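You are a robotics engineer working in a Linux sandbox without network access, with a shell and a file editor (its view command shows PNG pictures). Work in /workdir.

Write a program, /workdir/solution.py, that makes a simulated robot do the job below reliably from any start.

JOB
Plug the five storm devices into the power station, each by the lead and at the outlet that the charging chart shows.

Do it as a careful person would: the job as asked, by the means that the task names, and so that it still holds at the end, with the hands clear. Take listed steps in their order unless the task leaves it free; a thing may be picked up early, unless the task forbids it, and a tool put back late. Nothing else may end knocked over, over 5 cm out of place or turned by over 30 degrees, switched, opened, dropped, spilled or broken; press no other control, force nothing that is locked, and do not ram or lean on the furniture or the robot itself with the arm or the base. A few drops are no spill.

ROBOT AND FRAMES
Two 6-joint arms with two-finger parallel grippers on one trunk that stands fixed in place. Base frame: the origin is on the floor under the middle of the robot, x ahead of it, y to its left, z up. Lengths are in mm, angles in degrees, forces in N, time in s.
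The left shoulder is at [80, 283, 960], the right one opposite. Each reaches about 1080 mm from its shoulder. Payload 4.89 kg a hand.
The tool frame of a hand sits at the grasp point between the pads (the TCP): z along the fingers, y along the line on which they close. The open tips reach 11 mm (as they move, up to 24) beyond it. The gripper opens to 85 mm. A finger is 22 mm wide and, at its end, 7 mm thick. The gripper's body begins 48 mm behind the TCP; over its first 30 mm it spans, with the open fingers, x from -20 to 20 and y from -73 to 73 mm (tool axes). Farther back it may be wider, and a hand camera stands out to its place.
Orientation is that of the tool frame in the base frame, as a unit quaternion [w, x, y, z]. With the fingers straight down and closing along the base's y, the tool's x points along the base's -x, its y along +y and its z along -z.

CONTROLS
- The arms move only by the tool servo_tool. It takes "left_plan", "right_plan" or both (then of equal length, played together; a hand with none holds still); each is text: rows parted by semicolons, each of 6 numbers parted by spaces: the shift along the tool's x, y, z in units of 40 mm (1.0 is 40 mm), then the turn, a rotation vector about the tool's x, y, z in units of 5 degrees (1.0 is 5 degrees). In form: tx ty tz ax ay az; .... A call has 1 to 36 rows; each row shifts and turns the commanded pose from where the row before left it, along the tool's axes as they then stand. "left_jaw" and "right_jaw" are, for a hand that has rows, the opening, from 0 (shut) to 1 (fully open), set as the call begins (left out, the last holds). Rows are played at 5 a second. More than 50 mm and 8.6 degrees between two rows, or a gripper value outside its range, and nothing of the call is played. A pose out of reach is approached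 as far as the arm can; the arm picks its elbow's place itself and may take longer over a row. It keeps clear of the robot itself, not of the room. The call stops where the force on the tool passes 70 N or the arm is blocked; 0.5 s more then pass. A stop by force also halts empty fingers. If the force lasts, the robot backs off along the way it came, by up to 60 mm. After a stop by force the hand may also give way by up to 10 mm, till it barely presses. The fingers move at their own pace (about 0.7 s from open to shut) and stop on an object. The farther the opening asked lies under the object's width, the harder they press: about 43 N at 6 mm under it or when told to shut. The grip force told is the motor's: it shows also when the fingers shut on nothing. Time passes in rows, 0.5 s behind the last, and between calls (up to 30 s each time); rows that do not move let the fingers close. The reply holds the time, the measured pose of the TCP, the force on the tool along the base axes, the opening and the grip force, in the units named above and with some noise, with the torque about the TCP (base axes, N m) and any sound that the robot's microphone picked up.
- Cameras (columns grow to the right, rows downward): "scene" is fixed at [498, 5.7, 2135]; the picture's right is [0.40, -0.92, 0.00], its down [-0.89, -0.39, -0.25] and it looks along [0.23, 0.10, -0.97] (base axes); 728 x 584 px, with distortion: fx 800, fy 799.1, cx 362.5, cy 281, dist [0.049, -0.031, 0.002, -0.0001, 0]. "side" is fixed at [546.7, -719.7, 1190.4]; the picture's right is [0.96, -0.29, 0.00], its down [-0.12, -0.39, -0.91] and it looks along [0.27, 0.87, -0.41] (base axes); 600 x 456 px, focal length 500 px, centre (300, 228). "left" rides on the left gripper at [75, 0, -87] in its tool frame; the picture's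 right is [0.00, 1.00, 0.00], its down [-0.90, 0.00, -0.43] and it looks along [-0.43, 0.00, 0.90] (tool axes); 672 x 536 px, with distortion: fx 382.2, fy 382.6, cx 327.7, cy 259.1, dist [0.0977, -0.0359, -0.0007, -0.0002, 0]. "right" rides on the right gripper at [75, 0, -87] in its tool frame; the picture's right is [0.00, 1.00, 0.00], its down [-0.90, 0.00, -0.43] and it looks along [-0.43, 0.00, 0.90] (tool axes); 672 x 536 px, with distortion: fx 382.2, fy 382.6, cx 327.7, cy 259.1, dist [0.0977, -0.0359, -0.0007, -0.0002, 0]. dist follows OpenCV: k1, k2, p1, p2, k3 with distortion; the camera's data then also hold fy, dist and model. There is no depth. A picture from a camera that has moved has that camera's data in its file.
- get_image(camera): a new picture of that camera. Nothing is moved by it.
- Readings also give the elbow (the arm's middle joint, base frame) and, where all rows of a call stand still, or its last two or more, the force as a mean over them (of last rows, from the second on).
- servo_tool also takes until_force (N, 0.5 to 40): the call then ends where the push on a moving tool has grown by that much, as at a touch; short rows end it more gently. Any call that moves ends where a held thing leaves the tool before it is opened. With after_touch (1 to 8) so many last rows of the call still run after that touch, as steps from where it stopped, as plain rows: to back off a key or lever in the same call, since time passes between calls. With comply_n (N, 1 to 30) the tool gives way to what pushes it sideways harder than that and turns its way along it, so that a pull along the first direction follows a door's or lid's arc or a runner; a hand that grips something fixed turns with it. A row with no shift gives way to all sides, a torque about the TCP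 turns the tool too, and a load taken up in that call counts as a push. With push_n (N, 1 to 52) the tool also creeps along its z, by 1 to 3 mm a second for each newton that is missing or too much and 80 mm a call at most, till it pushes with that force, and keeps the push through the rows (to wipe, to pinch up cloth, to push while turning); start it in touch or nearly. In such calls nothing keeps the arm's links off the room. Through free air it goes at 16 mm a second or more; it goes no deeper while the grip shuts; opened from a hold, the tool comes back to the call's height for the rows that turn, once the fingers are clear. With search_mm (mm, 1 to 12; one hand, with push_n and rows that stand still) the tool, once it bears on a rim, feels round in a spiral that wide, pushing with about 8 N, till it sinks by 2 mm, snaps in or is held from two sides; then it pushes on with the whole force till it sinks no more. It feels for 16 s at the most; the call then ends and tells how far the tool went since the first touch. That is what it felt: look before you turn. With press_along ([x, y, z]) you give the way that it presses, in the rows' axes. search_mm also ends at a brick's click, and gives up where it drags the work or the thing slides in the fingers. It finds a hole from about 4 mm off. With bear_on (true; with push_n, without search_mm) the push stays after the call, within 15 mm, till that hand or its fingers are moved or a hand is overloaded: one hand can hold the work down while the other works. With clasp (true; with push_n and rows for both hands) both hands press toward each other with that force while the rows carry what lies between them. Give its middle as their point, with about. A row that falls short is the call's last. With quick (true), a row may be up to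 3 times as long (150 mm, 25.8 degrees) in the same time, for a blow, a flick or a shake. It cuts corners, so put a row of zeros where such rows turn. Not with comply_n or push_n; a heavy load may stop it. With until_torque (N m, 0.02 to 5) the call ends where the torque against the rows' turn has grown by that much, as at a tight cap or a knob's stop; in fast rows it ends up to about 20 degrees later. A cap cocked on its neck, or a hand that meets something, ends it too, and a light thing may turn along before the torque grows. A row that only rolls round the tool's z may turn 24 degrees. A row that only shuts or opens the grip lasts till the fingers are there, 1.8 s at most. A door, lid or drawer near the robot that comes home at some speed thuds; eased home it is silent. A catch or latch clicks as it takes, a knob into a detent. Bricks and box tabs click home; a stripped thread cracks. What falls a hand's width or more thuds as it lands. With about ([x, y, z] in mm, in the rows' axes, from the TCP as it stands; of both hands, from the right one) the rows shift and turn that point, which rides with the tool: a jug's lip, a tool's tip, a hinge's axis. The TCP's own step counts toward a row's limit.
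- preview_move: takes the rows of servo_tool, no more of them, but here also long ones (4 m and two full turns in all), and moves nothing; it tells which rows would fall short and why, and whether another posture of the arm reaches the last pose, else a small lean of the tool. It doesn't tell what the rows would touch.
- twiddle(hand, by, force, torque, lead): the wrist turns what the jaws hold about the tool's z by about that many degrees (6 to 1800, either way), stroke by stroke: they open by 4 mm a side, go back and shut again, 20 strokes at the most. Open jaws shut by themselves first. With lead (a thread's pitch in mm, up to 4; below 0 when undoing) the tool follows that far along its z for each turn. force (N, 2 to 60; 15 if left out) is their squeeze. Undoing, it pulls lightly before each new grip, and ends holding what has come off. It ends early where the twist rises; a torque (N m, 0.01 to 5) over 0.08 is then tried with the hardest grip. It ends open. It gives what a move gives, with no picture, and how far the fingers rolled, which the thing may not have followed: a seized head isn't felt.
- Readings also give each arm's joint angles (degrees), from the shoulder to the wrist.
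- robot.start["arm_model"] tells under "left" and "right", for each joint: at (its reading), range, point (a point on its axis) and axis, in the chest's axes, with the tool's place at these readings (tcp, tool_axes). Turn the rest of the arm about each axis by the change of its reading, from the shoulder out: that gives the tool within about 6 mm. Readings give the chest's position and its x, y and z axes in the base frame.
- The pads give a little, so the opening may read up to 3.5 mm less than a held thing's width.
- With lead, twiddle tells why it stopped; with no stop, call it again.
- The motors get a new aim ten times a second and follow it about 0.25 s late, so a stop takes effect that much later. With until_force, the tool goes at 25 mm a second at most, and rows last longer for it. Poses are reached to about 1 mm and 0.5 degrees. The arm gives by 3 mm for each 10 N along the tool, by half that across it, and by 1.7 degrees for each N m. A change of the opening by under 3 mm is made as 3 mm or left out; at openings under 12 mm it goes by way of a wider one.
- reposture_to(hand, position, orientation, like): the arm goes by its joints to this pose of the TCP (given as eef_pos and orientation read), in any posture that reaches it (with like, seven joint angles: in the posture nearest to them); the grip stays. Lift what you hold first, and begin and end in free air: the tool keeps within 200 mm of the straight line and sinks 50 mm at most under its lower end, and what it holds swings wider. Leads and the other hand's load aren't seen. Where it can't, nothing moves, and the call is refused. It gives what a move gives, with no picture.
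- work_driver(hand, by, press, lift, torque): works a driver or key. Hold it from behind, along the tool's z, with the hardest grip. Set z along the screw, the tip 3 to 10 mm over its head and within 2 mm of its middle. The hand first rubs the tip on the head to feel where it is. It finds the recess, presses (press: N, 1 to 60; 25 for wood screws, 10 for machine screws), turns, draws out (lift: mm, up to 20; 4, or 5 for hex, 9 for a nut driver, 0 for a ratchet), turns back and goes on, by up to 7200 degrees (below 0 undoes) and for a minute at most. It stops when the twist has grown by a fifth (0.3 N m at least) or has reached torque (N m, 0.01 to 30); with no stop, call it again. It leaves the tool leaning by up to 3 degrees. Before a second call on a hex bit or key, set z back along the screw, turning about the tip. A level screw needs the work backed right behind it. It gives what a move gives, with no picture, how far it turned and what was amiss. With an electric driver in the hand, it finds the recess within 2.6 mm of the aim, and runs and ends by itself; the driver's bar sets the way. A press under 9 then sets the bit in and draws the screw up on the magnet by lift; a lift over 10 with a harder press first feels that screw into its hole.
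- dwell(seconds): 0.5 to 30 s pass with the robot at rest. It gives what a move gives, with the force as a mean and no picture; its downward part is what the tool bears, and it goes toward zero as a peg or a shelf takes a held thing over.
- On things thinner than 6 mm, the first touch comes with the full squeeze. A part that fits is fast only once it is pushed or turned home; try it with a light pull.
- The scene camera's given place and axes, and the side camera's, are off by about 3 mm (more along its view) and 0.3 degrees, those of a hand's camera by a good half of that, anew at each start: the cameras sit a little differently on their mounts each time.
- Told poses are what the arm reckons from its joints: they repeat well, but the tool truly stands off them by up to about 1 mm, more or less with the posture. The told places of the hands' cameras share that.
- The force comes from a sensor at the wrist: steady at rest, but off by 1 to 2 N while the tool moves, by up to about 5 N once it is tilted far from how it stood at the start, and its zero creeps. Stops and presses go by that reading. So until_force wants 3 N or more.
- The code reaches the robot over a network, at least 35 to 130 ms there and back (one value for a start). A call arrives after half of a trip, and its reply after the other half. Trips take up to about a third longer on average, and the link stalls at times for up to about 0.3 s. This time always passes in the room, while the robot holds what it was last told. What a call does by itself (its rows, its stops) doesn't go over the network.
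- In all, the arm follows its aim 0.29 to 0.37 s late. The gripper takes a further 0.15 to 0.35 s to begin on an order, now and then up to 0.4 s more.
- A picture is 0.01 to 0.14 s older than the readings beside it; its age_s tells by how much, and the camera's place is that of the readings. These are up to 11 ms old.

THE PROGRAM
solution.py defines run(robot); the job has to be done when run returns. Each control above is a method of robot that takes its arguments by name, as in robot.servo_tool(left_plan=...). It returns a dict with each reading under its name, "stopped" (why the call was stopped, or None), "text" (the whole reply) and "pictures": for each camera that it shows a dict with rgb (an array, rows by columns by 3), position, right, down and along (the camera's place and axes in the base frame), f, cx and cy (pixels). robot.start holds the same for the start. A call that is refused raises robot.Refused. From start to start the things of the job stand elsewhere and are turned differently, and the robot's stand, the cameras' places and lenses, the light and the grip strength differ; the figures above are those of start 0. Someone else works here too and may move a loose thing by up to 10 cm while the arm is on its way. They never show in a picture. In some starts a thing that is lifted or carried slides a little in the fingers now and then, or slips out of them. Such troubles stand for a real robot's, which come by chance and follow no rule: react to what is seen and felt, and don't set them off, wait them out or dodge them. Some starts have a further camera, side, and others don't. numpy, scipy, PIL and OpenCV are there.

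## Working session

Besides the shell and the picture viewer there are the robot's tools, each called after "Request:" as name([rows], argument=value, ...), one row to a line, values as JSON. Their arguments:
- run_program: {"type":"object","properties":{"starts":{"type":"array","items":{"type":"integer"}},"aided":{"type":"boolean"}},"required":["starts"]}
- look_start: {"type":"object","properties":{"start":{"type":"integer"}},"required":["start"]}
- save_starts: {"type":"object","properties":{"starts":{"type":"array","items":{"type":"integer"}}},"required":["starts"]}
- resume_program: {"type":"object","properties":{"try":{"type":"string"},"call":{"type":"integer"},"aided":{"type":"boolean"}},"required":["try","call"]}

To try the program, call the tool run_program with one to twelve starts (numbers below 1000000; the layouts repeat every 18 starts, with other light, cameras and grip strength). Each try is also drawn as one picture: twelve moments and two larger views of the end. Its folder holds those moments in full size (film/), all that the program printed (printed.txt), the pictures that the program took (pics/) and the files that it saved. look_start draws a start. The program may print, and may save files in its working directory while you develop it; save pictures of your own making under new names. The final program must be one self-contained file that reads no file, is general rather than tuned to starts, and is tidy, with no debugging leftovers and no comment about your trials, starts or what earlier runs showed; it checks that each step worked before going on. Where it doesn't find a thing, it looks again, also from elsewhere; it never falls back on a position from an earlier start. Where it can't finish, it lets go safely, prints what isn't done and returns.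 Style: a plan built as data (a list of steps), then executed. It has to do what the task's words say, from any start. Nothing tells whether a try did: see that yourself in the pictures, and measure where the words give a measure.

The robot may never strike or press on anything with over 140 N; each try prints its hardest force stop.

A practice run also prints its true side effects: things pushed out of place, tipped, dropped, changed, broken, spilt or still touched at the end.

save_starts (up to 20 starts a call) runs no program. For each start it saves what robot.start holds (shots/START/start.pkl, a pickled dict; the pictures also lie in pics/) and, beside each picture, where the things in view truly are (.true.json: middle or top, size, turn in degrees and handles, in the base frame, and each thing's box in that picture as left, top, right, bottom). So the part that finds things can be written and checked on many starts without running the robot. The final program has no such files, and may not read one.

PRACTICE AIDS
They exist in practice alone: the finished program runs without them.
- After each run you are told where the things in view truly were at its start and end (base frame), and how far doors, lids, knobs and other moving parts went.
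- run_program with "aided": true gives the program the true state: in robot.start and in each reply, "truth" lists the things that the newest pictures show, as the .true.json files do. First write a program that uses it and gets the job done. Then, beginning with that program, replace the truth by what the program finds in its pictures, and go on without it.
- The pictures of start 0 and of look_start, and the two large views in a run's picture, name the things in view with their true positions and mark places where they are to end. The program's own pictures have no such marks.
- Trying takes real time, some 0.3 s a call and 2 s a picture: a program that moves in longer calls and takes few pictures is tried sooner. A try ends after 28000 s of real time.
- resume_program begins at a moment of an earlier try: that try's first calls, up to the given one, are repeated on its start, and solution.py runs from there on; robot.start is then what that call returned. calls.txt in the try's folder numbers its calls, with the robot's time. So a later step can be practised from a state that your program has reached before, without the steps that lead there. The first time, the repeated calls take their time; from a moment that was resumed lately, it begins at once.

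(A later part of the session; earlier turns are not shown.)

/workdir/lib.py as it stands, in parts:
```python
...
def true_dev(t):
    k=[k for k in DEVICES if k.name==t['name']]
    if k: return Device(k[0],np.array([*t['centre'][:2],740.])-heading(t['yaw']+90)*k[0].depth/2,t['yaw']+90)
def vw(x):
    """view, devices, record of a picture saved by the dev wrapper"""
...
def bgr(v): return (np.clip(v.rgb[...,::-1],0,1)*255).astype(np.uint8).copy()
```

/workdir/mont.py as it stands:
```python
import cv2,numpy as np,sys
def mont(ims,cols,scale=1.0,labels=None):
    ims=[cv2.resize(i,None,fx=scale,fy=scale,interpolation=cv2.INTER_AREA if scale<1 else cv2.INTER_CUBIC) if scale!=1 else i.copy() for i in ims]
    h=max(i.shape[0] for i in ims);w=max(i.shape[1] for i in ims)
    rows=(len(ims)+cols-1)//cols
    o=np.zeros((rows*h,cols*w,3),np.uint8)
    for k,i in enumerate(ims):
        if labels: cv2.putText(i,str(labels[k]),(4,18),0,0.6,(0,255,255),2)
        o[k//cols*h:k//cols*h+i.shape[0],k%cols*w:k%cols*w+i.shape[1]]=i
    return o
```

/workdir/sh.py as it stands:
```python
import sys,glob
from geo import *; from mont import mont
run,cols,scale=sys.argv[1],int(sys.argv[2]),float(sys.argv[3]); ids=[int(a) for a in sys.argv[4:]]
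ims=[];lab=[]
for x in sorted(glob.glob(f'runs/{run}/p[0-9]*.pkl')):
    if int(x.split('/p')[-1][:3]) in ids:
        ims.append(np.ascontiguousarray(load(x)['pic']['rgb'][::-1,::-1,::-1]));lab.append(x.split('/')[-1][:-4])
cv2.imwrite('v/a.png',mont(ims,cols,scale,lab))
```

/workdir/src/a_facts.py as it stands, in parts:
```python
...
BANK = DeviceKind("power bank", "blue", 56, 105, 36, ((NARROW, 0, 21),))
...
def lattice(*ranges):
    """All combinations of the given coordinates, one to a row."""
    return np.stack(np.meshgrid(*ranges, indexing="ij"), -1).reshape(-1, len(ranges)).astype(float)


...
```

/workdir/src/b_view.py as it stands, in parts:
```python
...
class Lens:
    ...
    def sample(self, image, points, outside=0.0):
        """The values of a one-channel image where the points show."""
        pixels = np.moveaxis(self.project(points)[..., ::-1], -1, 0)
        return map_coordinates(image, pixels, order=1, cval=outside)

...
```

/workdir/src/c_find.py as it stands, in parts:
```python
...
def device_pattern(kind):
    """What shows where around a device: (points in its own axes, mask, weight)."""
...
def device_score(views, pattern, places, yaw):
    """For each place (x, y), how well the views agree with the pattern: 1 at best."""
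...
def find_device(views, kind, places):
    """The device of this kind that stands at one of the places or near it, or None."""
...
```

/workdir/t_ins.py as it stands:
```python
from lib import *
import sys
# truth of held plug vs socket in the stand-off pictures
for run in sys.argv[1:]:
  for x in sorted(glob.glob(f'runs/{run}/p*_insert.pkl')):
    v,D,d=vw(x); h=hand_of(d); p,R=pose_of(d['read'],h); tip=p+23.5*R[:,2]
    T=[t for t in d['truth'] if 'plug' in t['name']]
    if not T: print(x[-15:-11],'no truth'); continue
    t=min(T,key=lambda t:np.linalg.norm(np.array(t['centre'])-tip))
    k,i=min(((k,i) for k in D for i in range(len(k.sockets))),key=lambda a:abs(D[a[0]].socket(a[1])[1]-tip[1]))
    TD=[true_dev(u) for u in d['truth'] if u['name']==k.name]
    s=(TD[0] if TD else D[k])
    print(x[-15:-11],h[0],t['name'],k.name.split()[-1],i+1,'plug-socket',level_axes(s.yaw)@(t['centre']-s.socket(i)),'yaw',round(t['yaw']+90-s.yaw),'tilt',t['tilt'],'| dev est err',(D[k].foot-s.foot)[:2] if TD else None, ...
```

View /workdir/v/a.png

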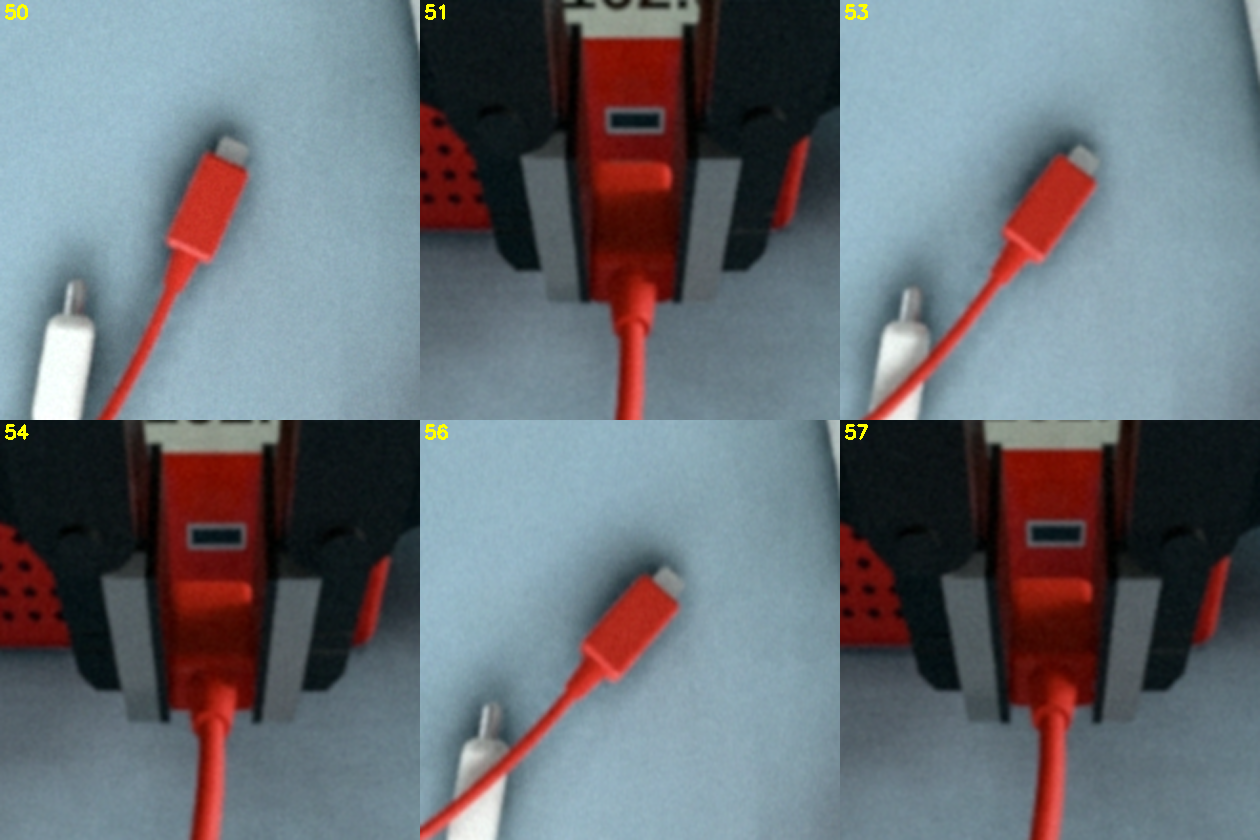

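```bash
cd /workdir; python lg.py 022_start33 | cut -c1-200 | head -70; python t_ins.py 022_start33 | cut -c1-110
```

```text
 feel_table -> True [#11 p3]
 table 740.7002349978851 [0. -0.3 0.9] [array([2.2, 1.3, -4.2]), array([1.3, -0.2, -4.2])]
 survey -> True [#35 p13]
 seat power bank -> False [#97 p23]
== blue power station 1 #119 t 240.8
 watch -> <blue narrow [869. -211.7] -90 fit 0.88> [#125 p29]
 grasp right grip(0,4,4.3,0) -> <hold right open 14.0 F [-0.5 -0.2 0.7]> [#131 p29]
 shift <blue narrow [869. -211.7] -90 fit 0.88> <clutter top 0 against 0 deep 0 shallow 0> -> True [#136 p29]
 watch -> <blue narrow [778.8 -214.5] -95 fit 0.88> [#140 p30]
 grasp right grip(0,4,4.3,0) -> <hold right open 14.0 F [-0.3 0. 0.9]> [#147 p30]
 shift <blue narrow [778.8 -214.5] -95 fit 0.88> <clutter top 0 against 0 deep 0 shallow 0> -> True [#152 p30]
 watch -> <blue narrow [744.1 -216.2] -100 fit 0.88> [#156 p31]
 ! #157 left ['left hand out of reach, approached as far as the arm can: row 8 (row 8'] F [0.0, -0.4, 0.7] at [742.1, -183.2, 874.8]
 grasp left grip(-4,15,1.0,0.0) -> <hold left open 14.0 F [-0.1 0. 1.3]> [#162 p31]
 897.1(-2,-0,0) 901.2(-2,-0,2) 902.3(-4,1,3) 902.3(-12,2,5) 902.3(-15,2,5) 902.3(-23,3,6) 902.3(-29,3,7) 902.5(-35,4,8) 903.8(-36,3,6) 904.8(-39,3,5) 905.5(-40,3,6)
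 watch -> <blue narrow [744.9 -214.3] -77 fit 0.89> [#192 p34]
 ! #193 left ['left hand out of reach, approached as far as the arm can: row 8 (row 8'] F [-0.1, 0.0, 0.5] at [741.8, -185.1, 875.9]
 grasp left grip(-4,15,1.0,0.0) -> <hold left open 14.0 F [-0.2 0.1 0.7]> [#198 p34]
 902.5(-5,1,0) 902.5(-11,1,2) 902.5(-17,1,2) 902.4(-24,2,4) 902.4(-30,2,3) 902.7(-34,2,4) 903.5(-38,3,4) 904.7(-40,3,4) 906.0(-41,3,4)
 watch -> <blue narrow [744.1 -210.7] -62 fit 0.89> [#227 p37]
 grasp left grip(-4,15,1.0,0.0) -> <hold left open 14.0 F [-0.4 0.2 0.5]> [#233 p37]
 899.3(-3,-1,-3) 901.1(-2,-1,-4) 903.2(-2,-0,-4) 903.6(-8,1,-2) 903.5(-15,1,-1) 903.6(-20,3,-0) 903.6(-26,3,0) 903.6(-32,2,2) 904.5(-34,2,2) 905.8(-37,3,2) 907.1(-38,4,2)
 watch -> <blue narrow [742.1 -207. ] -58 fit 0.89> [#261 p40]
 grasp left grip(-4,15,1.0,0.0) -> <hold left open 14.0 F [-0.4 -0.1 0.1]> [#267 p40]
 902.9(-4,-0,-3) 903.0(-10,2,-1) 902.9(-16,2,0) 903.2(-23,3,1) 903.1(-27,3,2) 903.1(-33,3,3) 904.3(-36,4,3) 906.1(-38,4,2) 907.6(-39,3,2)
== red power station 0 #290 t 584.8
 watch -> <red wide [830.1 56.5] -95 fit 0.89> [#295 p43]
 grasp left grip(-4,8,4.3,0.0) -> <hold left open 17.9 F [0.1 -0.1 0.5]> [#301 p43]
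 OK peak 16 touch 894.5 end 903.4(-13,2,3)
== green power station 2 #319 t 636.6
 watch -> <green wide [797. 388.5] 90 fit 0.83> [#323 p47]
 grasp left grip(4,4,4.3,0) -> <hold left open 17.9 F [-0.6 -1. 0.3]> [#329 p47]
 shift <green wide [797. 388.5] 90 fit 0.83> <clutter top 0 against 2 deep 86 shallow 24> -> True [#334 p47]
 watch -> <green wide [799. 434.] 89 fit 0.86> [#337 p48]
 grasp left grip(4,4,4.3,0) -> <hold left open 17.9 F [0.1 -0.6 1.2]> [#343 p48]
 shift <green wide [799. 434.] 89 fit 0.86> <clutter top 0 against 2 deep 66 shallow 22> -> True [#348 p48]
 watch -> <green wide [801.3 478.4] 88 fit 0.87> [#351 p49]
 grasp left grip(-4,8,4.3,0.0) -> <hold left open 17.9 F [-0.3 -0.4 1. ]> [#357 p49]
 OK peak 15 touch 895.6 end 901.8(-15,1,3)
== white power station 3 #374 t 724.3
 watch -> <white round [677.7 -154.5] -97 fit 0.81> [#378 p53]
 grasp left grip(-4,15,1.0,0.0) -> <hold left open 12.0 F [0.3 -0.7 1. ]> [#384 p53]
 OK peak 20 touch 893.2 end 900.8(-18,3,5)
== orange power station 4 #402 t 775.3
 watch -> <orange round [704.8 307.2] 94 fit 0.83> [#406 p57]
 grasp left grip(-4,8,4.3,0.0) -> <hold left open 12.0 F [-0.1 -0.5 1.2]> [#412 p57]
 OK peak 30 touch 894.3 end 902.0(-27,4,7)
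== blue power bank 0 #432 t 824.5
 sight -> None [#434 p60]
 seat power bank -> False [#461 p64]
 sight -> None [#463 p65]
 seat power bank -> False [#490 p69]
 sight -> None [#492 p70]
 seat power bank -> False [#519 p74]
 sight -> None [#521 p75]
 seat power bank -> False [#548 p79]
== red weather radio 0 #548 t 1044.4
 watch -> <red narrow [862.7 536.7] 55 fit 0.86> [#552 p81]
 grasp left grip(-4,15,1.0,0.0) -> <hold left open 14.0 F [0. -0.1 0.6]> [#558 p81]
 OK peak 14 touch 894.5 end 901.6(-11,-3,4)
== green walkie-talkie 0 #574 t 1087.3
 watch -> <green narrow [809. -123.4] -91 fit 0.87> [#582 p86]
 grasp right grip(-4,15,1.0,0.0) -> <hold right open 14.0 F [-0.8 -0.5 1.7]> [#588 p86]
 OK peak 15 touch 895.0 end 901.0(-12,0,1)
== white battery fan 0 #603 t 1136.2
 watch -> <white round [742.6 408.5] 64 fit 0.88> [#611 p91]
 grasp left grip(-4,15,1.0,0.0) -> <hold left open 12.0 F [-0.5 -0.6 0.8]> [#617 p91]
 OK peak 12 touch 893.7 end 900.1(-11,-0,2)
== orange searchlight 0 #634 t 1187.7
 watch -> <orange round [769.3 -114.1] -29 fit 0.79> [#640 p95]
p032 l blue narrow plug station 2 plug-socket [-34.5  -0.    0. ] yaw 0 tilt 85 | dev est err [-1.9 -0.5] 0.1 
p035 l blue narrow plug station 2 plug-socket [-34.5  -0.    2. ] yaw 0 tilt 90 | dev est err [-1.8 -0.7] 0.1 
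p038 l blue narrow plug station 2 plug-socket [-34.5  -0.    3. ] yaw 0 tilt 90 | dev est err [-1.5 -0.5] 0.1 
p041 l blue narrow plug station 2 plug-socket [-33.5  -1.    3. ] yaw 0 tilt 90 | dev est err [-0.8 -0.3] 0.1 
p044 l red wide plug station 1 plug-socket [-35.5  -1.   -1. ] yaw -1 tilt 90 | dev est err [-1.1 -0.5] 0.1 si
p050 l green wide plug station 3 plug-socket [-34.5  -0.   -1. ] yaw 0 tilt 91 | dev est err [-2.1 -0.2] 0.1 s
p054 l white round plug station 4 plug-socket [-36.5  -0.   -2. ] yaw -1 tilt 92 | dev est err [-2.2 -0.4] -0.
p058 l orange round plug station 5 plug-socket [-34.2   1.2  -2.7] yaw 0 tilt 92 | dev est err None 0.0 size [
p082 l red narrow plug radio 1 plug-socket [-34.  -1.  -1.] yaw 1 tilt 90 | dev est err [-2.5 -0.8] 0.1 size [
p087 r green narrow plug walkie-talkie 1 plug-socket [-33.  -0.   2.] yaw -1 tilt 90 | dev est err [-2.1  0. ]
p092 l white round plug fan 1 plug-socket [-36.  -0.  -1.] yaw 0 tilt 90 | dev est err [-2.7 -1.1] -0.4 size [
p097 r orange round plug searchlight 1 plug-socket [-35.  -1.   1.] yaw 0 tilt 90 | dev est err [-2.1  0.1] 0.
```

```bash
cd /workdir; sed -n 1,60p runs/022_start33/log.txt | grep -v "touch\|stopped" | cut -c1-900; python sh.py 022_start33 3 0.66 4 5 6 7 20 21
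```

```text
  feel_table  -> True [#11 p3]
     table 740.7002349978851 [ 0.  -0.3  0.9] [array([ 2.2,  1.3, -4.2]), array([ 1.3, -0.2, -4.2])]
  survey  -> True [#35 p13]
     <battery fan [909.  472.5] 4.4> <weather radio [900.9 325.1] 3.8> <power station [890.2 125.1] -3.0> <power bank [863.4 317.9] 12.5> <searchlight [ 883.8 -143.3] 4.0> <walkie-talkie [ 897.8 -227.1] 2.3>
     <red wide [829.8  56.6] -91 fit 0.86> <red narrow [850.8 537.9] 86 fit 0.78> <blue narrow [ 866.1 -213.7] -88 fit 0.89> <green wide [794.4 388.3] 90 fit 0.88> <green narrow [ 810.1 -214.5] -87 fit 0.86> <white round [747.7 440. ] 82 fit 0.87> <white round [ 677.3 -154. ] -96 fit 0.82> <orange round [703.1 305.4] 92 fit 0.89> <orange round [ 771.4 -128.7] -80 fit 0.86>
  locate  -> <battery fan [907.2 474.1] 1.7> [#38 p14]
  locate  -> <battery fan [920.1 474.7] -0.4> [#47 p15]
  seat battery fan -> True [#47 p15]
  locate  -> <weather radio [901.9 323.2] 4.7> [#49 p16]
  locate  -> <weather radio [919.2 324.4] 0.6> [#57 p17]
  seat weather radio -> True [#57 p17]
  locate  -> <power station [892.2 125.6] -3.6> [#59 p18]
  locate  -> <power station [917.5 121.5] -0.4> [#68 p19]
  seat power station -> True [#68 p19]
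  locate  -> <power bank [863.4 315. ] 12.6> [#70 p20]
  locate  -> <power bank [864.8 314.5] 11.5> [#79 p21]
  locate  -> <power bank [864.7 314.6] 11.8> [#88 p22]
  locate  -> <power bank [864.9 315.2] 11.0> [#97 p23]
  seat power bank -> False [#97 p23]
  locate  -> <searchlight [ 884.4 -143. ] 6.1> [#100 p24]
  locate  -> <searchlight [ 920.3 -140.7] 0.2> [#109 p25]
```

View /workdir/v/a.png

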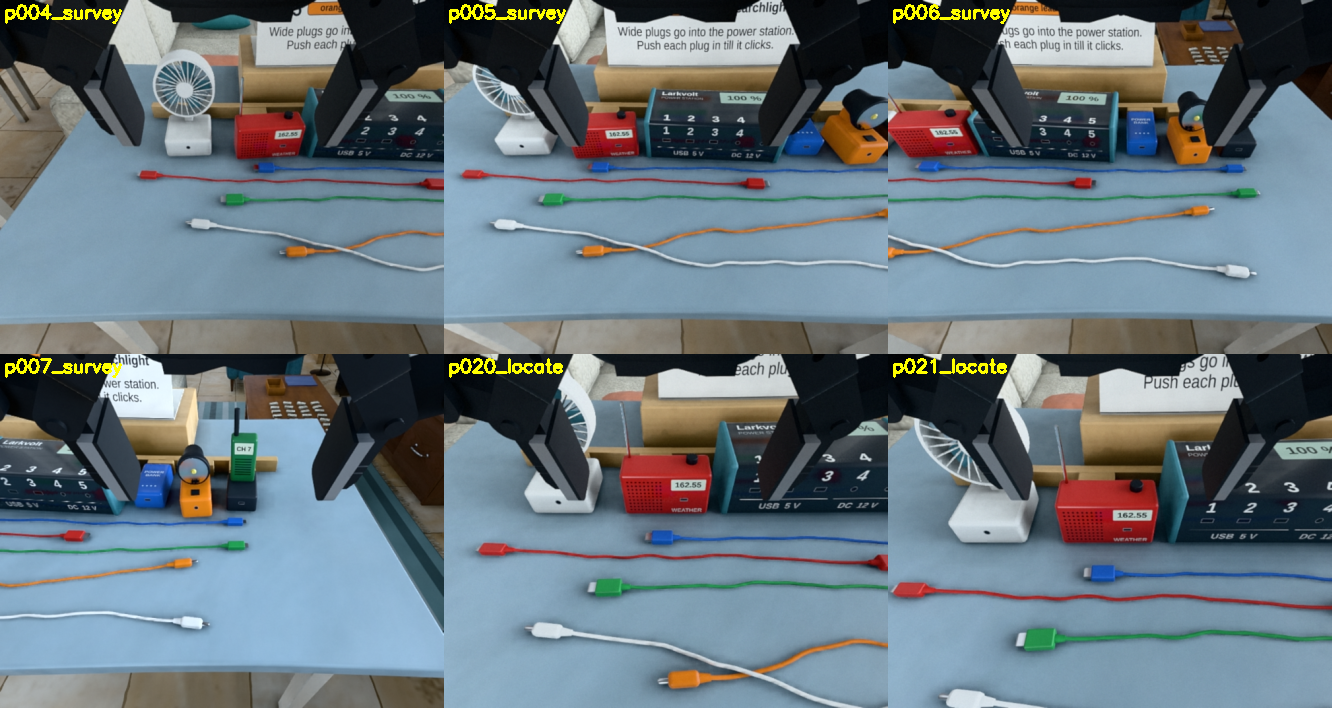

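```bash
cd /workdir; cat t_dev.py | head -40; python - <<'E'
from lib import *
for ids in (range(4,9),range(4,14)):
    V=[vw(f'runs/022_start33/p{n:03d}') for n in ids]; views=[v[0] for v in V]
    t=[true_dev(t) for v in V for t in v[2]['truth'] if t['name']=='power bank'][0]
    pat=device_pattern(BANK)
    for pl,y in ((t.foot[:2],t.yaw),(np.array([863.4,317.9]),12.5)):
        print(pl,y,device_score(views,pat,pl[None],y),[round(float(device_score(views,[p],pl[None],y)[0]),2) for p in pat])
E
```

```text
from lib import *
import sys
for run in sum((sorted(glob.glob(f'runs/{a}*')) for a in sys.argv[1:]),[]):
    s=''
    for x in sorted(glob.glob(run+'/p*_locate.pkl')):
        v,D,d=vw(x); k=min(D,key=lambda k:abs(D[k].foot[1]-v.origin[1])); t0=time.time()
        f=find_device([v],k,D[k].foot[:2]+lattice(np.arange(-120,81,6),np.arange(-110,111,6)))
        T=[true_dev(t) for t in d['truth'] or [] if t['name']==k.name]
        s+=f" |{k.name.split()[-1][:4]} "+('NONE' if f is None else f"{device_score([v],device_pattern(k),f.foot[None,:2],f.yaw)[0]:.2f} "+(f"{(f.foot-T[0].foot)[0]:.0f},{(f.foot-T[0].foot)[1]:.0f},{f.yaw-T[0].yaw:.0f}" if T else f"@{f.foot[1]:.0f}"))
    print(run[5:],s)
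    s=''
    for x in sorted(glob.glob(run+'/p*_sight.pkl')):
        v,D,d=vw(x); k=min(D,key=lambda k:abs(D[k].foot[1]-v.origin[1])-k.width/2)
        i=min(range(len(k.sockets)),key=lambda i:abs(D[k].socket(i)[1]-v.origin[1]))
        f=find_socket(v,align_face(v,D[k]),i,(10,6)); T=[true_dev(t) for t in d['truth'] or [] if t['name']==k.name]
        s+=f" |{k.name.split()[-1][:4]}{i+1} "+('NONE' if f is None else (f"{(f.foot-T[0].foot)[0]:.1f},{(f.foot-T[0].foot)[1]:.1f},{f.yaw-T[0].yaw:.1f}" if T else f"@{f.foot[1]:.0f}"))
    print('   ',s)Traceback (most recent call last):
  File "<stdin>", line 4, in <module>
IndexError: list index out of range
```

```bash
cd /workdir; python - <<'E'
from lib import *
for ids in (range(4,9),range(4,14),[6],[7]):
    V=[vw(f'runs/022_start33/p{n:03d}') for n in ids]; views=[v[0] for v in V]
    pat=device_pattern(BANK)
    f=find_device(views,BANK,lattice(np.arange(850,950,6),np.arange(-100,0,6))); print(f and (f.foot,f.yaw))
    for pl,y in ((f.foot[:2] if f else np.array([895,-55.]),f.yaw if f else 0),(np.array([863.4,317.9]),12.5)):
        print(pl,y,device_score(views,pat,pl[None],y)*100,[round(float(device_score(views,[p],pl[None],y)[0]),2) for p in pat])
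print([t['name'] for t in V[0][2]['truth']])
E
ls runs/022_start33 | grep -v pkl; cat runs/022_start33/printed.txt
```

```text
(array([906.9, -49.8, 740.7]), np.float64(2.421966538780293))
[906.9 -49.8] 2.421966538780293 [67.3] [0.02, -0.0, -0.03, 0.69]
[863.4 317.9] 12.5 [65.2] [0.26, -0.0, -0.01, 0.4]
(array([908.1, -49.3, 740.7]), np.float64(1.0087104411037138))
[908.1 -49.3] 1.0087104411037138 [65.4] [0.02, -0.0, -0.04, 0.68]
[863.4 317.9] 12.5 [69.4] [0.27, -0.0, -0.01, 0.43]
(array([905.9, -48.8, 740.7]), np.float64(0.25965842955639057))
[905.9 -48.8] 0.25965842955639057 [69.5] [0.02, -0.0, -0.0, 0.68]
[863.4 317.9] 12.5 [36.7] [0.15, -0.0, -0.01, 0.23]
(array([907.8, -54.9, 740.7]), np.float64(-6.935555094471329))
[907.8 -54.9] -6.935555094471329 [57.8] [0.04, -0.01, 0.0, 0.55]
[863.4 317.9] 12.5 [0.] [0.0, 0.0, 0.0, 0.0]
['red lead', 'red wide plug', 'red narrow plug', 'blue lead', 'blue wide plug', 'blue narrow plug', 'green lead', 'green wide plug', 'green narrow plug', 'white lead', 'white round plug', 'white round plug', 'orange lead', 'orange round plug', 'orange round plug', 'searchlight']
calls.txt
film
film.png
log.txt
pics
printed.txt
solution.py
Not done: seat the power bank.
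Not done: plug the blue lead into outlet 2.
Not done: plug the blue lead into the power bank.
connected 0111101111 {'shift': '11111', 'grasp': '11111111111111111', 'press_home': '000011111111', 'survey': '1'} t 1266.9 pics 98 wall 1768
```

```bash
cd /workdir; python - <<'E'
from lib import *
ims=[]
for n in (6,20):
    v,D,d=vw(f'runs/022_start33/p{n:03d}')
    m=np.stack([v.masks['blue'],v.masks['table']*0.6,v.masks['dark']*0.8],-1)
    ims+= [bgr(v)[::-1,::-1][130:380].copy(),(m*255).astype(np.uint8)[::-1,::-1][130:380].copy()]
    if n==6:
        hsv=cv2.cvtColor(v.rgb,cv2.COLOR_RGB2HSV)
        for dx in (-14,-9,-4,-1): 
            p=np.array([907+dx,-49,740.7]); print(dx,[round(float(v.sample(hsv[...,i],p[None])[0]),2) for i in range(3)])
cv2.imwrite('v/a.png',mont(ims,2,1,['']*4))
E
```

```text
-14 [208.16, 0.38, 0.45]
-9 [208.57, 0.43, 0.4]
-4 [208.26, 0.52, 0.33]
-1 [210.0, 0.64, 0.31]
```

View /workdir/v/a.png

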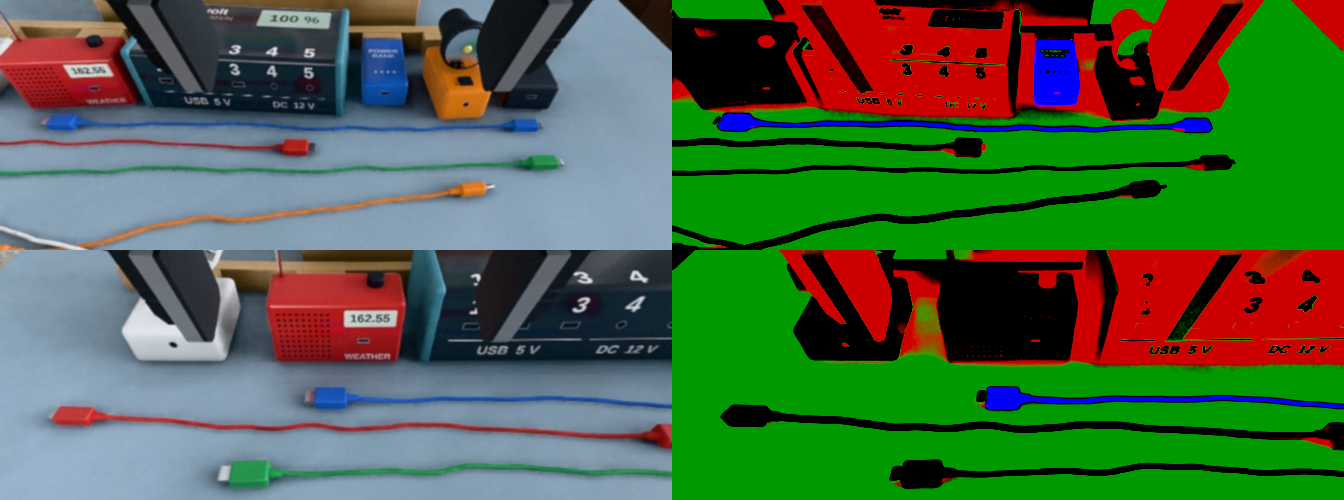

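```bash
cd /workdir; python lg.py 022_start29 | cut -c1-230 | head -64; python t_ins.py 022_start29 | cut -c1-110
```

```text
 feel_table -> True [#11 p3]
 table 740.8 [-0.2 -0.2 0.5] [array([-1.1, 0.5, -0.4]), array([1.4, -1.3, -0.7])]
 survey -> True [#23 p8]
== blue power station 1 #88 t 164.8
 watch -> <blue wide [696.8 240.4] 104 fit 0.84> [#93 p22]
 grasp left grip(6,4,4.3,0) -> <hold left open 18.0 F [0.1 0.2 0.2]> [#99 p22]
 shift <blue wide [696.8 240.4] 104 fit 0.84> <clutter top 0 against 8 deep 91 shallow 32> -> True [#104 p22]
 watch -> <blue wide [663. 235.9] 100 fit 0.82> [#107 p23]
 grasp left grip(-4,15,1.0,0.0) -> <hold left open 18.0 F [0. -0.2 -0.2]> [#113 p23]
 OK peak 17 touch 843.8 end 851.8(-11,4,-1)
== red power station 0 #130 t 237.5
 watch -> <red wide [775. -66.7] -94 fit 0.88> [#134 p27]
 grasp right grip(-2,4,4.3,0) -> <hold right open 19.2 F [-0.3 1.1 0.8]> [#141 p27]
 shift <red wide [775. -66.7] -94 fit 0.88> <clutter top 2 against 38 deep 50 shallow 50> -> True [#146 p27]
 watch -> <red wide [742. -64.6] -105 fit 0.85> [#150 p28]
 grasp left grip(-4,15,1.0,0.0) -> <hold left open 18.0 F [0.3 0.7 0.7]> [#156 p28]
 844.9(-5,-0,1) 844.9(-11,1,2) 844.9(-14,1,2) 844.9(-20,1,4) 844.8(-27,3,5) 844.9(-34,5,6) 845.0(-40,5,8) 845.5(-42,4,6)
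 watch -> <red wide [740.6 -60.9] -72 fit 0.85> [#180 p31]
 grasp left grip(-4,15,1.0,0.0) -> <hold left open 18.8 F [0. -0.4 0.6]> [#186 p31]
 OK peak 34 touch 844.0 end 853.6(-11,4,-1)
== green power station 2 #204 t 384.0
 watch -> <green wide [763.1 64.8] 101 fit 0.69> [#209 p35]
 grasp left grip(8,4,4.3,0) -> <hold left open 18.0 F [0.2 1.3 6. ]> [#216 p35]
 shift <green wide [763.1 64.8] 101 fit 0.69> <clutter top 12 against 28 deep 106 shallow 54> -> True [#221 p35]
 watch -> <green wide [856.7 64.6] 61 fit 0.66> [#226 p37]
 shift <green wide [856.7 64.6] 61 fit 0.66> <clutter top 0 against 0 deep 5 shallow 0> -> False [#226 p37]
 rake <green wide [856.7 64.6] 61 fit 0.66> -> None [#231 p37]
 survey -> True [#247 p43]
 survey -> True [#261 p49]
 survey -> True [#275 p55]
 watch -> <green wide [856.7 65. ] 61 fit 0.64> [#278 p56]
 shift <green wide [856.7 65. ] 61 fit 0.64> <clutter top 0 against 0 deep 0 shallow 0> -> False [#278 p56]
 ! #280 left ['heard: pop'] F [-4.2, -1.9, 4.5] at [838.1, 64.3, 794.1]
 ! #281 left ['stops so far: 1, the hardest at 70 N', 'stopped in row 1 (left hand): the force on the tool passed its limit a'] F [-6.9, -1.2, 1.6] at [837.2, 63.8, 791.3]
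 ! #282 left ['stops so far: 1, the hardest at 70 N'] F [0.0, -0.5, 0.0] at [777.6, 63.4, 790.5]
 ! #283 left ['stops so far: 1, the hardest at 70 N'] F [-0.5, -0.8, -0.5] at [777.0, 63.4, 830.3]
 rake <green wide [856.7 65. ] 61 fit 0.64> -> None [#283 p56]
 ! #284 left ['stops so far: 1, the hardest at 70 N'] F [-0.7, -0.8, -0.4] at [777.1, 63.5, 871.8]
 ! #285 left ['stops so far: 1, the hardest at 70 N'] F [-0.4, -0.7, -0.1] at [516.4, 430.5, 999.8]
 ! #286 right ['stops so far: 1, the hardest at 70 N'] F [-0.8, -0.4, 1.5] at [795.2, 28.5, 874.5]
 ! #288 right ['stops so far: 1, the hardest at 70 N'] F [-0.1, 0.4, 1.1] at [513.8, -427.7, 1000.2]
 ! #289 left ['stops so far: 1, the hardest at 70 N'] F [-0.1, -0.3, 0.5] at [632.2, 400.5, 1000.7]
 ! #291 left ['stops so far: 1, the hardest at 70 N'] F [-0.6, 0.2, 0.1] at [632.6, 200.7, 1002.5]
 ! #293 left ['stops so far: 1, the hardest at 70 N'] F [-0.6, -1.0, 0.0] at [633.2, 1.3, 1003.2]
 ! #295 left ['stops so far: 1, the hardest at 70 N'] F [-0.1, -1.4, -0.1] at [513.4, 430.6, 1003.7]
 ! #296 right ['stops so far: 1, the hardest at 70 N'] F [-0.8, -0.3, 0.6] at [631.6, -196.8, 997.7]
 ! #298 right ['stops so far: 1, the hardest at 70 N'] F [-0.4, -0.1, 0.9] at [632.3, -400.3, 1001.2]
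 survey -> True [#299 p62]
 ! #300 right ['stops so far: 1, the hardest at 70 N'] F [0.0, -0.3, 1.1] at [798.3, 31.8, 877.2]
 watch -> <green wide [858.4 74.2] -95 fit 0.84> [#301 p63]
 ! #302 right ['stops so far: 1, the hardest at 70 N'] F [-0.3, 0.4, 0.6] at [513.5, -429.8, 1003.9]
 ! #303 left ['stops so far: 2, the hardest at 70 N', 'stopped in row 16 (left hand): the force on the tool passed its limit '] F [-1.7, 0.2, 2.0] at [860.9, 86.3, 847.1]
 ! #304 left ['stops so far: 2, the hardest at 70 N'] F [-0.3, 0.2, -0.1] at [861.1, 86.6, 847.3]
 ! #305 left ['stops so far: 2, the hardest at 70 N'] F [10.2, -1.6, 47.7] at [868.5, 83.2, 816.9]
 ! #306 left ['stops so far: 3, the hardest at 71 N', 'stopped in row 5 (left hand): the force on the tool passed its limit a'] F [-5.1, 0.2, 3.9] at [869.9, 82.6, 815.1]
 ! #307 left ['stops so far: 3, the hardest at 71 N'] F [5.0, 0.5, 7.3] at [872.9, 83.3, 818.3]
 ! #308 left ['stops so far: 3, the hardest at 71 N'] F [5.2, 0.5, 7.3] at [872.9, 83.3, 818.3]
 ! #309 left ['stops so far: 3, the hardest at 71 N'] F [-2.9, -0.5, 2.9] at [872.8, 83.6, 820.9]
 ! #310 left ['stops so far: 3, the hardest at 71 N'] F [-2.8, -0.7, 3.1] at [872.8, 83.6, 820.9]
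 ! #311 left ['stops so far: 3, the hardest at 71 N'] F [0.1, -0.8, -0.8] at [866.2, 88.9, 857.5]
 grasp left grip(-4,8,4.3,0.0) -> None [#311 p63]
 opening 43.2
 ! #312 left ['stops so far: 3, the hardest at 71 N'] F [0.3, -0.5, -0.7] at [866.4, 88.9, 874.4]
 ! #313 left ['stops so far: 3, the hardest at 71 N'] F [0.0, -0.4, -0.2] at [796.7, 113.6, 877.3]
p024 l blue wide plug station 2 plug-socket [-33.5  -1.    2. ] yaw 0 tilt 91 | dev est err [-0.4  0.4] 0.2 si
p029 l red wide plug station 1 plug-socket [-35.5  -1.    2. ] yaw -1 tilt 90 | dev est err [-0.1  0.5] 0.2 si
p032 l red wide plug station 1 plug-socket [-34.5  -1.    3. ] yaw 1 tilt 90 | dev est err [0.1 0.3] 0.2 size 
p112 r blue narrow plug bank 1 plug-socket [-30.5  -1.   -1. ] yaw 0 tilt 90 | dev est err [-1.5 -0.5] 0.7 siz
p115 r blue narrow plug station 2 plug-socket [-29.1   0.9 -25.8] yaw 1 tilt 90 | dev est err None 0.0 size [1
p118 r blue narrow plug station 2 plug-socket [-30.1  -0.1 -26.8] yaw 1 tilt 90 | dev est err None 0.0 size [1
p121 r blue narrow plug bank 1 plug-socket [-32.5  -2.   -2. ] yaw 0 tilt 90 | dev est err [-1.5 -0.4] 0.2 siz
p124 l red narrow plug radio 1 plug-socket [-32.  -3.  -1.] yaw 0 tilt 90 | dev est err [-2.1 -0.2] 0.2 size [
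p128 r green narrow plug walkie-talkie 1 plug-socket [-32.  -0.   0.] yaw 1 tilt 90 | dev est err [-1.9  0.6] 
p132 l white round plug fan 1 plug-socket [-32.  -2.  -2.] yaw 0 tilt 93 | dev est err [-2.1  0.3] -0.0 size [
p138 l white round plug fan 1 plug-socket [-35.  -1.  -1.] yaw 0 tilt 90 | dev est err [-2.   0.1] 0.3 size [1
p142 r orange round plug station 4 plug-socket [-32.1  -2.1 -20.8] yaw 0 tilt 90 | dev est err None 0.0 size [Traceback (most recent call last):
  File "/workdir/lg.py", line 20, in <module>
    print(l[:330])
    ~~~~~^^^^^^^^^
BrokenPipeError: [Errno 32] Broken pipe
```

```bash
cd /workdir; python - <<'E'
from lib import *
for n in (35,36,37,43,56,63):
    v,D,d=vw(f'runs/022_start29/p{n:03d}')
    print(n,[(t['name'],t['centre'],t['yaw'],t['tilt']) for t in d['truth'] if 'wide' in t['name']])
E
grep -n "lay_down" runs/022_start29/log.txt | sed -n 4,5p | cut -c1-200; python sh.py 022_start29 3 0.66 35 36 37 56 63 40
```

```text
35 [('red wide plug', [856.0, 75.0, 787.0], -90.0, 88), ('blue wide plug', [856.0, 33.0, 786.0], -91.0, 90), ('green wide plug', [765.0, 64.0, 745.0], 11.0, 90)]
36 [('red wide plug', [856.0, 75.0, 786.0], -89.0, 89), ('blue wide plug', [855.0, 33.0, 785.0], -91.0, 93), ('green wide plug', [855.0, 65.0, 745.0], -27.0, 90)]
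37 [('red wide plug', [856.0, 75.0, 786.0], -89.0, 89), ('blue wide plug', [855.0, 33.0, 785.0], -91.0, 93), ('green wide plug', [855.0, 65.0, 745.0], -27.0, 90)]
43 [('red wide plug', [855.0, 74.0, 784.0], -88.0, 95), ('blue wide plug', [855.0, 33.0, 785.0], -91.0, 92), ('green wide plug', [855.0, 65.0, 745.0], -27.0, 90)]
56 [('red wide plug', [855.0, 74.0, 784.0], -88.0, 95), ('blue wide plug', [855.0, 33.0, 785.0], -91.0, 92), ('green wide plug', [855.0, 65.0, 745.0], -27.0, 90)]
63 [('red wide plug', [824.0, 88.0, 745.0], -67.0, 90), ('blue wide plug', [855.0, 33.0, 785.0], -91.0, 92), ('green wide plug', [860.0, 73.0, 745.0], -6.0, 90)]
105:  lay_down <hold left open 20.4 F [-0.5 -0.7 -0.4]> <green wide [793.1  94.8] 100 fit 0.69> -> None [#221 p35]
422:  lay_down <hold right open 22.0 F [-0.4  0.9  0.2]> <blue narrow [ 785.  -252.8] -64 fit 0.84> -> None [#527 p112]
```

View /workdir/v/a.png

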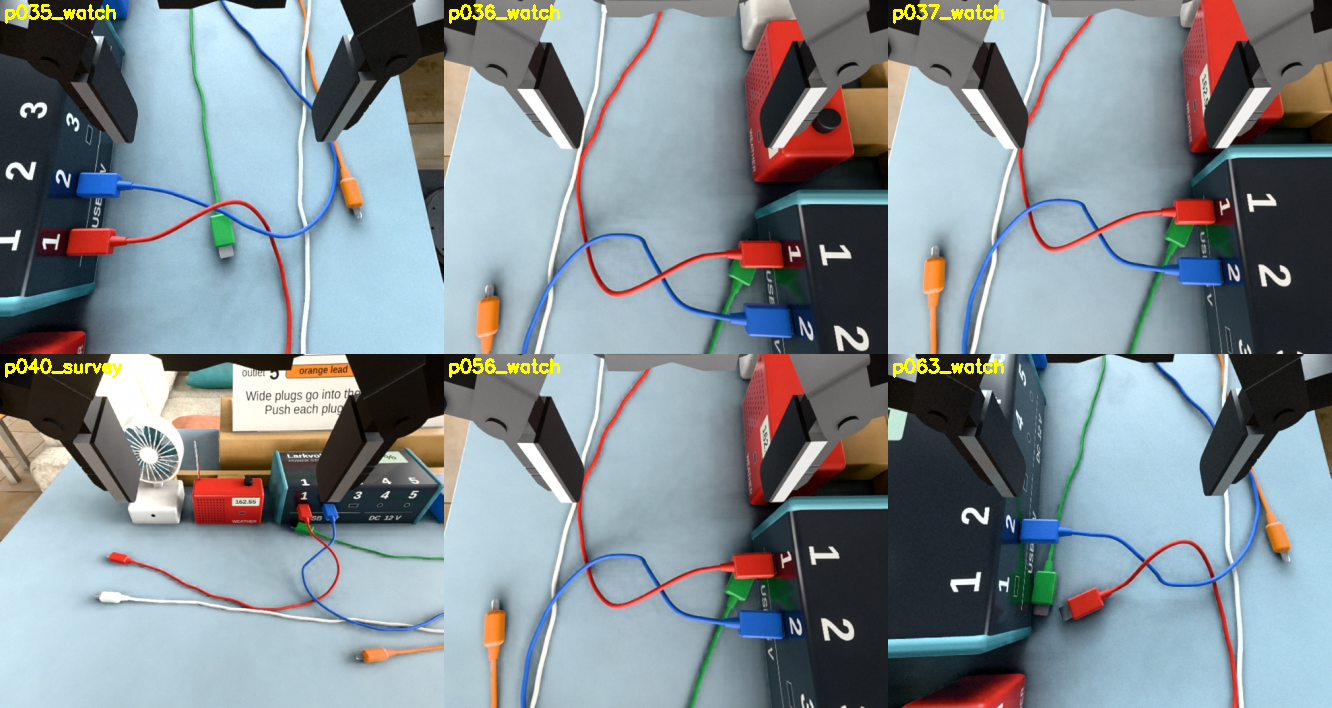

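```bash
cd /workdir; sed -n 96,108p runs/022_start29/log.txt | cut -c1-250; awk 'NR>=212 && NR<=224' runs/022_start29/calls.txt | cut -c1-200; grep -h "slip\|left the\|held thing" runs/02[0-2]*/log.txt | cut -c1-200 | head
```

```text
  insert  -> True [#201 p32]
  is_plugged red power station 0 -> True [#204 p33]
  connect  -> True [#204 p33]
== green power station 2 #204 t 384.0
  sight  -> <power station [869.2  -8.9] 0.7> [#207 p34]
  watch  -> <green wide [763.1  64.8] 101 fit 0.69>  [#209 p35]
     shut 18.0 [0.  0.7 5.2]
  grasp left <green wide [763.1  64.8] 101 fit 0.69> grip(8,4,4.3,0) -> <hold left open 18.0 F [0.2 1.3 6. ]> [#216 p35]
     touch False [791.2 101.4 750.5] [-0.3 -0.3 -0.1]
  lay_down <hold left open 20.4 F [-0.5 -0.7 -0.4]> <green wide [793.1  94.8] 100 fit 0.69> -> None [#221 p35]
  shift <green wide [763.1  64.8] 101 fit 0.69> <clutter top 12 against 28 deep 106 shallow 54> <power station [869.2  -8.9] 0.7> 2 -> True [#221 p35]
  watch  -> <green wide [856.7  64.6] 61 fit 0.66>  [#226 p37]
  shift <green wide [856.7  64.6] 61 fit 0.66> <clutter top 0 against 0 deep 5 shallow 0> <power station [869.2  -8.9] 0.7> 2 -> False [#226 p37]
212 408.1 s servo_tool
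213 409.4 s servo_tool
214 411.1 s servo_tool
215 413.5 s servo_tool
216 414.4 s servo_tool
217 416.4 s servo_tool
218 417.5 s servo_tool
219 419.2 s servo_tool
220 421.4 s servo_tool
221 422.9 s servo_tool
222 424.1 s servo_tool
223 426.2 s servo_tool
224 426.4 s get_image
```

```bash
cd /workdir; python lg.py 022_start27 | grep -v "stops so far" | cut -c1-170 | sed -n 4,50p
```

```text
== blue power station 1 #85 t 159.4
 watch -> <blue narrow [722.5 -318.9] -101 fit 0.86> [#91 p22]
 grasp right grip(-4,15,1.0,0.0) -> <hold right open 14.1 F [-0.8 -0.1 -0.2]> [#97 p22]
 851.0(-4,-0,1) 851.0(-16,-3,1) 851.1(-27,-4,3) 851.8(-37,-5,3) 853.5(-42,-4,4)
 watch -> <blue narrow [721.2 -315.7] -85 fit 0.86> [#127 p25]
 grasp right grip(-4,15,1.0,0.0) -> <hold right open 14.1 F [-0.9 0.1 -0.1]> [#133 p25]
 850.3(-7,-1,2) 850.3(-18,-2,2) 850.2(-31,-5,5) 851.0(-37,-5,3) 854.2(-42,-5,3)
 survey -> True [#174 p33]
 watch -> <blue wide [830.7 197.7] 75 fit 0.89> [#177 p34]
 shift <blue wide [830.7 197.7] 75 fit 0.89> <clutter top 0 against 0 deep 96 shallow 16> -> False [#177 p34]
 rake <blue wide [830.7 197.7] 75 fit 0.89> -> None [#182 p34]
 watch -> <blue wide [822.3 199.5] 81 fit 0.89> [#185 p35]
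 shift <blue wide [822.3 199.5] 81 fit 0.89> <clutter top 0 against 41 deep 105 shallow 83> -> False [#185 p35]
 rake <blue wide [822.3 199.5] 81 fit 0.89> -> None [#190 p35]
 watch -> <blue wide [801.9 202.8] 84 fit 0.89> [#193 p36]
 grasp left grip(14,4,4.3,0) -> <hold left open 17.9 F [0.6 0.8 -0.2]> [#199 p36]
 shift <blue wide [801.9 202.8] 84 fit 0.89> <clutter top 0 against 60 deep 91 shallow 89> -> True [#204 p36]
 watch -> <blue wide [757.2 204.1] 86 fit 0.90> [#207 p37]
 grasp left grip(-4,15,1.0,0.0) -> <hold left open 17.9 F [0.4 0.9 0.7]> [#213 p37]
 842.9(-10,3,0) 843.1(-21,4,2) 843.0(-32,5,4) 843.9(-41,8,5)
 watch -> <blue wide [756.4 203.4] 63 fit 0.88> [#236 p40]
 grasp left grip(-4,15,1.0,0.0) -> <hold left open 18.9 F [0.8 0.3 2.1]> [#242 p40]
 OK peak 32 touch 842.7 end 851.3(-18,3,3)
== red power station 0 #260 t 511.4
 watch -> <red wide [762.6 -87.5] -95 fit 0.90> [#264 p44]
 grasp right grip(12,4,4.3,0) -> <hold right open 17.9 F [0. -0.2 0.9]> [#271 p44]
 shift <red wide [762.6 -87.5] -95 fit 0.90> <clutter top 0 against 85 deep 201 shallow 142> -> True [#276 p44]
 watch -> <red wide [796.2 -38. ] -96 fit 0.88> [#280 p45]
 grasp left grip(-4,15,1.0,0.0) -> <hold left open 17.9 F [0.7 0.9 -0.2]> [#286 p45]
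 OK peak 20 touch 845.8 end 852.8(-14,2,4)
== green power station 2 #304 t 597.9
 watch -> <green wide [735.7 99.3] 87 fit 0.87> [#311 p50]
 grasp left grip(0,4,4.3,0) -> <hold left open 17.9 F [0.6 0.7 0.9]> [#318 p50]
 shift <green wide [735.7 99.3] 87 fit 0.87> <clutter top 0 against 63 deep 75 shallow 75> -> True [#323 p50]
 watch -> <green wide [698.8 100.5] 96 fit 0.88> [#327 p51]
 grasp right grip(-4,15,1.0,0.0) -> <hold right open 17.9 F [-0.4 0.5 0.6]> [#333 p51]
 OK peak 11 touch 845.3 end 852.0(-9,-1,4)
== white power station 3 #350 t 691.1
 watch -> <white round [772.1 -133.2] -45 fit 0.83> [#354 p55]
 grasp right grip(-2,4,4.3,0) -> <hold right open 12.0 F [-0.6 0.2 0. ]> [#360 p55]
 shift <white round [772.1 -133.2] -45 fit 0.83> <clutter top 0 against 73 deep 106 shallow 106> -> True [#365 p55]
 watch -> <white round [760. -169.8] -52 fit 0.83> [#368 p56]
 grasp right grip(2,4,4.3,0) -> <hold right open 12.0 F [-0.9 0.6 0.4]> [#374 p56]
 shift <white round [760. -169.8] -52 fit 0.83> <clutter top 0 against 8 deep 117 shallow 64> -> True [#379 p56]
 watch -> <white round [789.8 -155.4] -51 fit 0.86> [#382 p57]
 grasp right grip(-4,15,1.0,0.0) -> <hold right open 12.0 F [-0.6 0.5 0. ]> [#388 p57]
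 OK peak 18 touch 844.0 end 851.6(-17,-1,5)
```

```bash
cd /workdir; python lg.py 022_start27 | grep -v "stops so far" | cut -c1-150 | sed -n 51,90p | grep -v "^ grasp.*hold"; grep -n "blue narrow\|blue wide" runs/022_start27/log.txt | head -1 | cut -c1-600;  python sh.py 022_start27 3 0.66 5 7 29
```

```text
== orange power station 4 #407 t 786.4
 watch -> <orange round [613.1 85.1] 98 fit 0.85> [#411 p61]
 OK peak 13 touch 843.5 end 851.4(-13,-1,3)
== blue power bank 0 #435 t 838.9
 watch -> <blue narrow EDGE [710.5 -303.3] -58 fit 0.85> [#440 p65]
 shift <blue narrow EDGE [710.5 -303.3] -58 fit 0.85> <clutter top 0 against 0 deep 0 shallow 0> <power bank [867.8 -201.1] -1.6> 0 -> True [#451 p65]
 watch -> <blue narrow EDGE [737.6 -288.5] -44 fit 0.86> [#454 p66]
 shift <blue narrow EDGE [737.6 -288.5] -44 fit 0.86> <clutter top 0 against 0 deep 0 shallow 0> <power bank [867.8 -201.1] -1.6> 0 -> True [#465 p66]
 watch -> <blue narrow EDGE [716.7 -314.4] -45 fit 0.85> [#468 p67]
 shift <blue narrow EDGE [716.7 -314.4] -45 fit 0.85> <clutter top 0 against 0 deep 0 shallow 0> <power bank [867.8 -201.1] -1.6> 0 -> True [#479 p67]
 watch -> <blue narrow EDGE [739.5 -291. ] -33 fit 0.84> [#482 p68]
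 shift <blue narrow EDGE [739.5 -291. ] -33 fit 0.84> <clutter top 0 against 0 deep 0 shallow 0> <power bank [867.8 -201.1] -1.6> 0 -> True [#493 p68]
 watch -> <blue narrow EDGE [724. -321.6] -36 fit 0.85> [#496 p69]
 shift <blue narrow EDGE [724. -321.6] -36 fit 0.85> <clutter top 0 against 0 deep 0 shallow 0> <power bank [867.8 -201.1] -1.6> 0 -> True [#507 p69]
 watch -> <blue narrow EDGE [707.7 -350.3] -46 fit 0.87> [#510 p70]
 shift <blue narrow EDGE [707.7 -350.3] -46 fit 0.87> <clutter top 0 against 0 deep 0 shallow 0> <power bank [867.8 -201.1] -1.6> 0 -> True [#521 p70]
 watch -> <blue narrow [686.4 -368. ] -58 fit 0.88> [#527 p72]
 grasp right grip(-4,15,1.0,0.0) -> None [#535 p72]
 opening 20.0
 watch -> <blue narrow [686.8 -365.6] -57 fit 0.85> [#538 p73]
 grasp right grip(-4,15,1.0,0.0) -> None [#546 p73]
 opening 20.0
 watch -> <blue narrow [687.3 -364.1] -56 fit 0.83> [#549 p74]
 grasp right grip(-4,15,1.0,0.0) -> None [#557 p74]
 opening 20.0
 watch -> <blue narrow [687.4 -362.9] -56 fit 0.82> [#560 p75]
 grasp right grip(-4,15,1.0,0.0) -> None [#568 p75]
 opening 20.0
 watch -> <blue narrow [687.9 -361.8] -55 fit 0.80> [#571 p76]
 grasp right grip(-4,15,1.0,0.0) -> None [#579 p76]
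 opening 20.0
 watch -> <blue narrow [688.2 -360.9] -54 fit 0.79> [#582 p77]
 grasp right grip(-4,15,1.0,0.0) -> None [#590 p77]
7:     <red narrow [943.4 145.4] 15 fit 0.85> <red wide [767.1 -79.1] -119 fit 0.84> <red narrow [831.6 386.8] 82 fit 0.74> <red wide [967.6 112.8] 5 fit 0.69> <blue narrow [ 720.4 -316.9] -100 fit 0.82> <green wide [768.7 103.6] 88 fit 0.85> <green narrow [ 833.2 -491.4] -81 fit 0.81> <white round [ 715.8 -175.6] -87 fit 0.79> <white round [695.1 426.5] 90 fit 0.75> <orange round [612.6  84.8] 97 fit 0.85> <orange round [ 678.4 -352.3] -80 fit 0.83>
```

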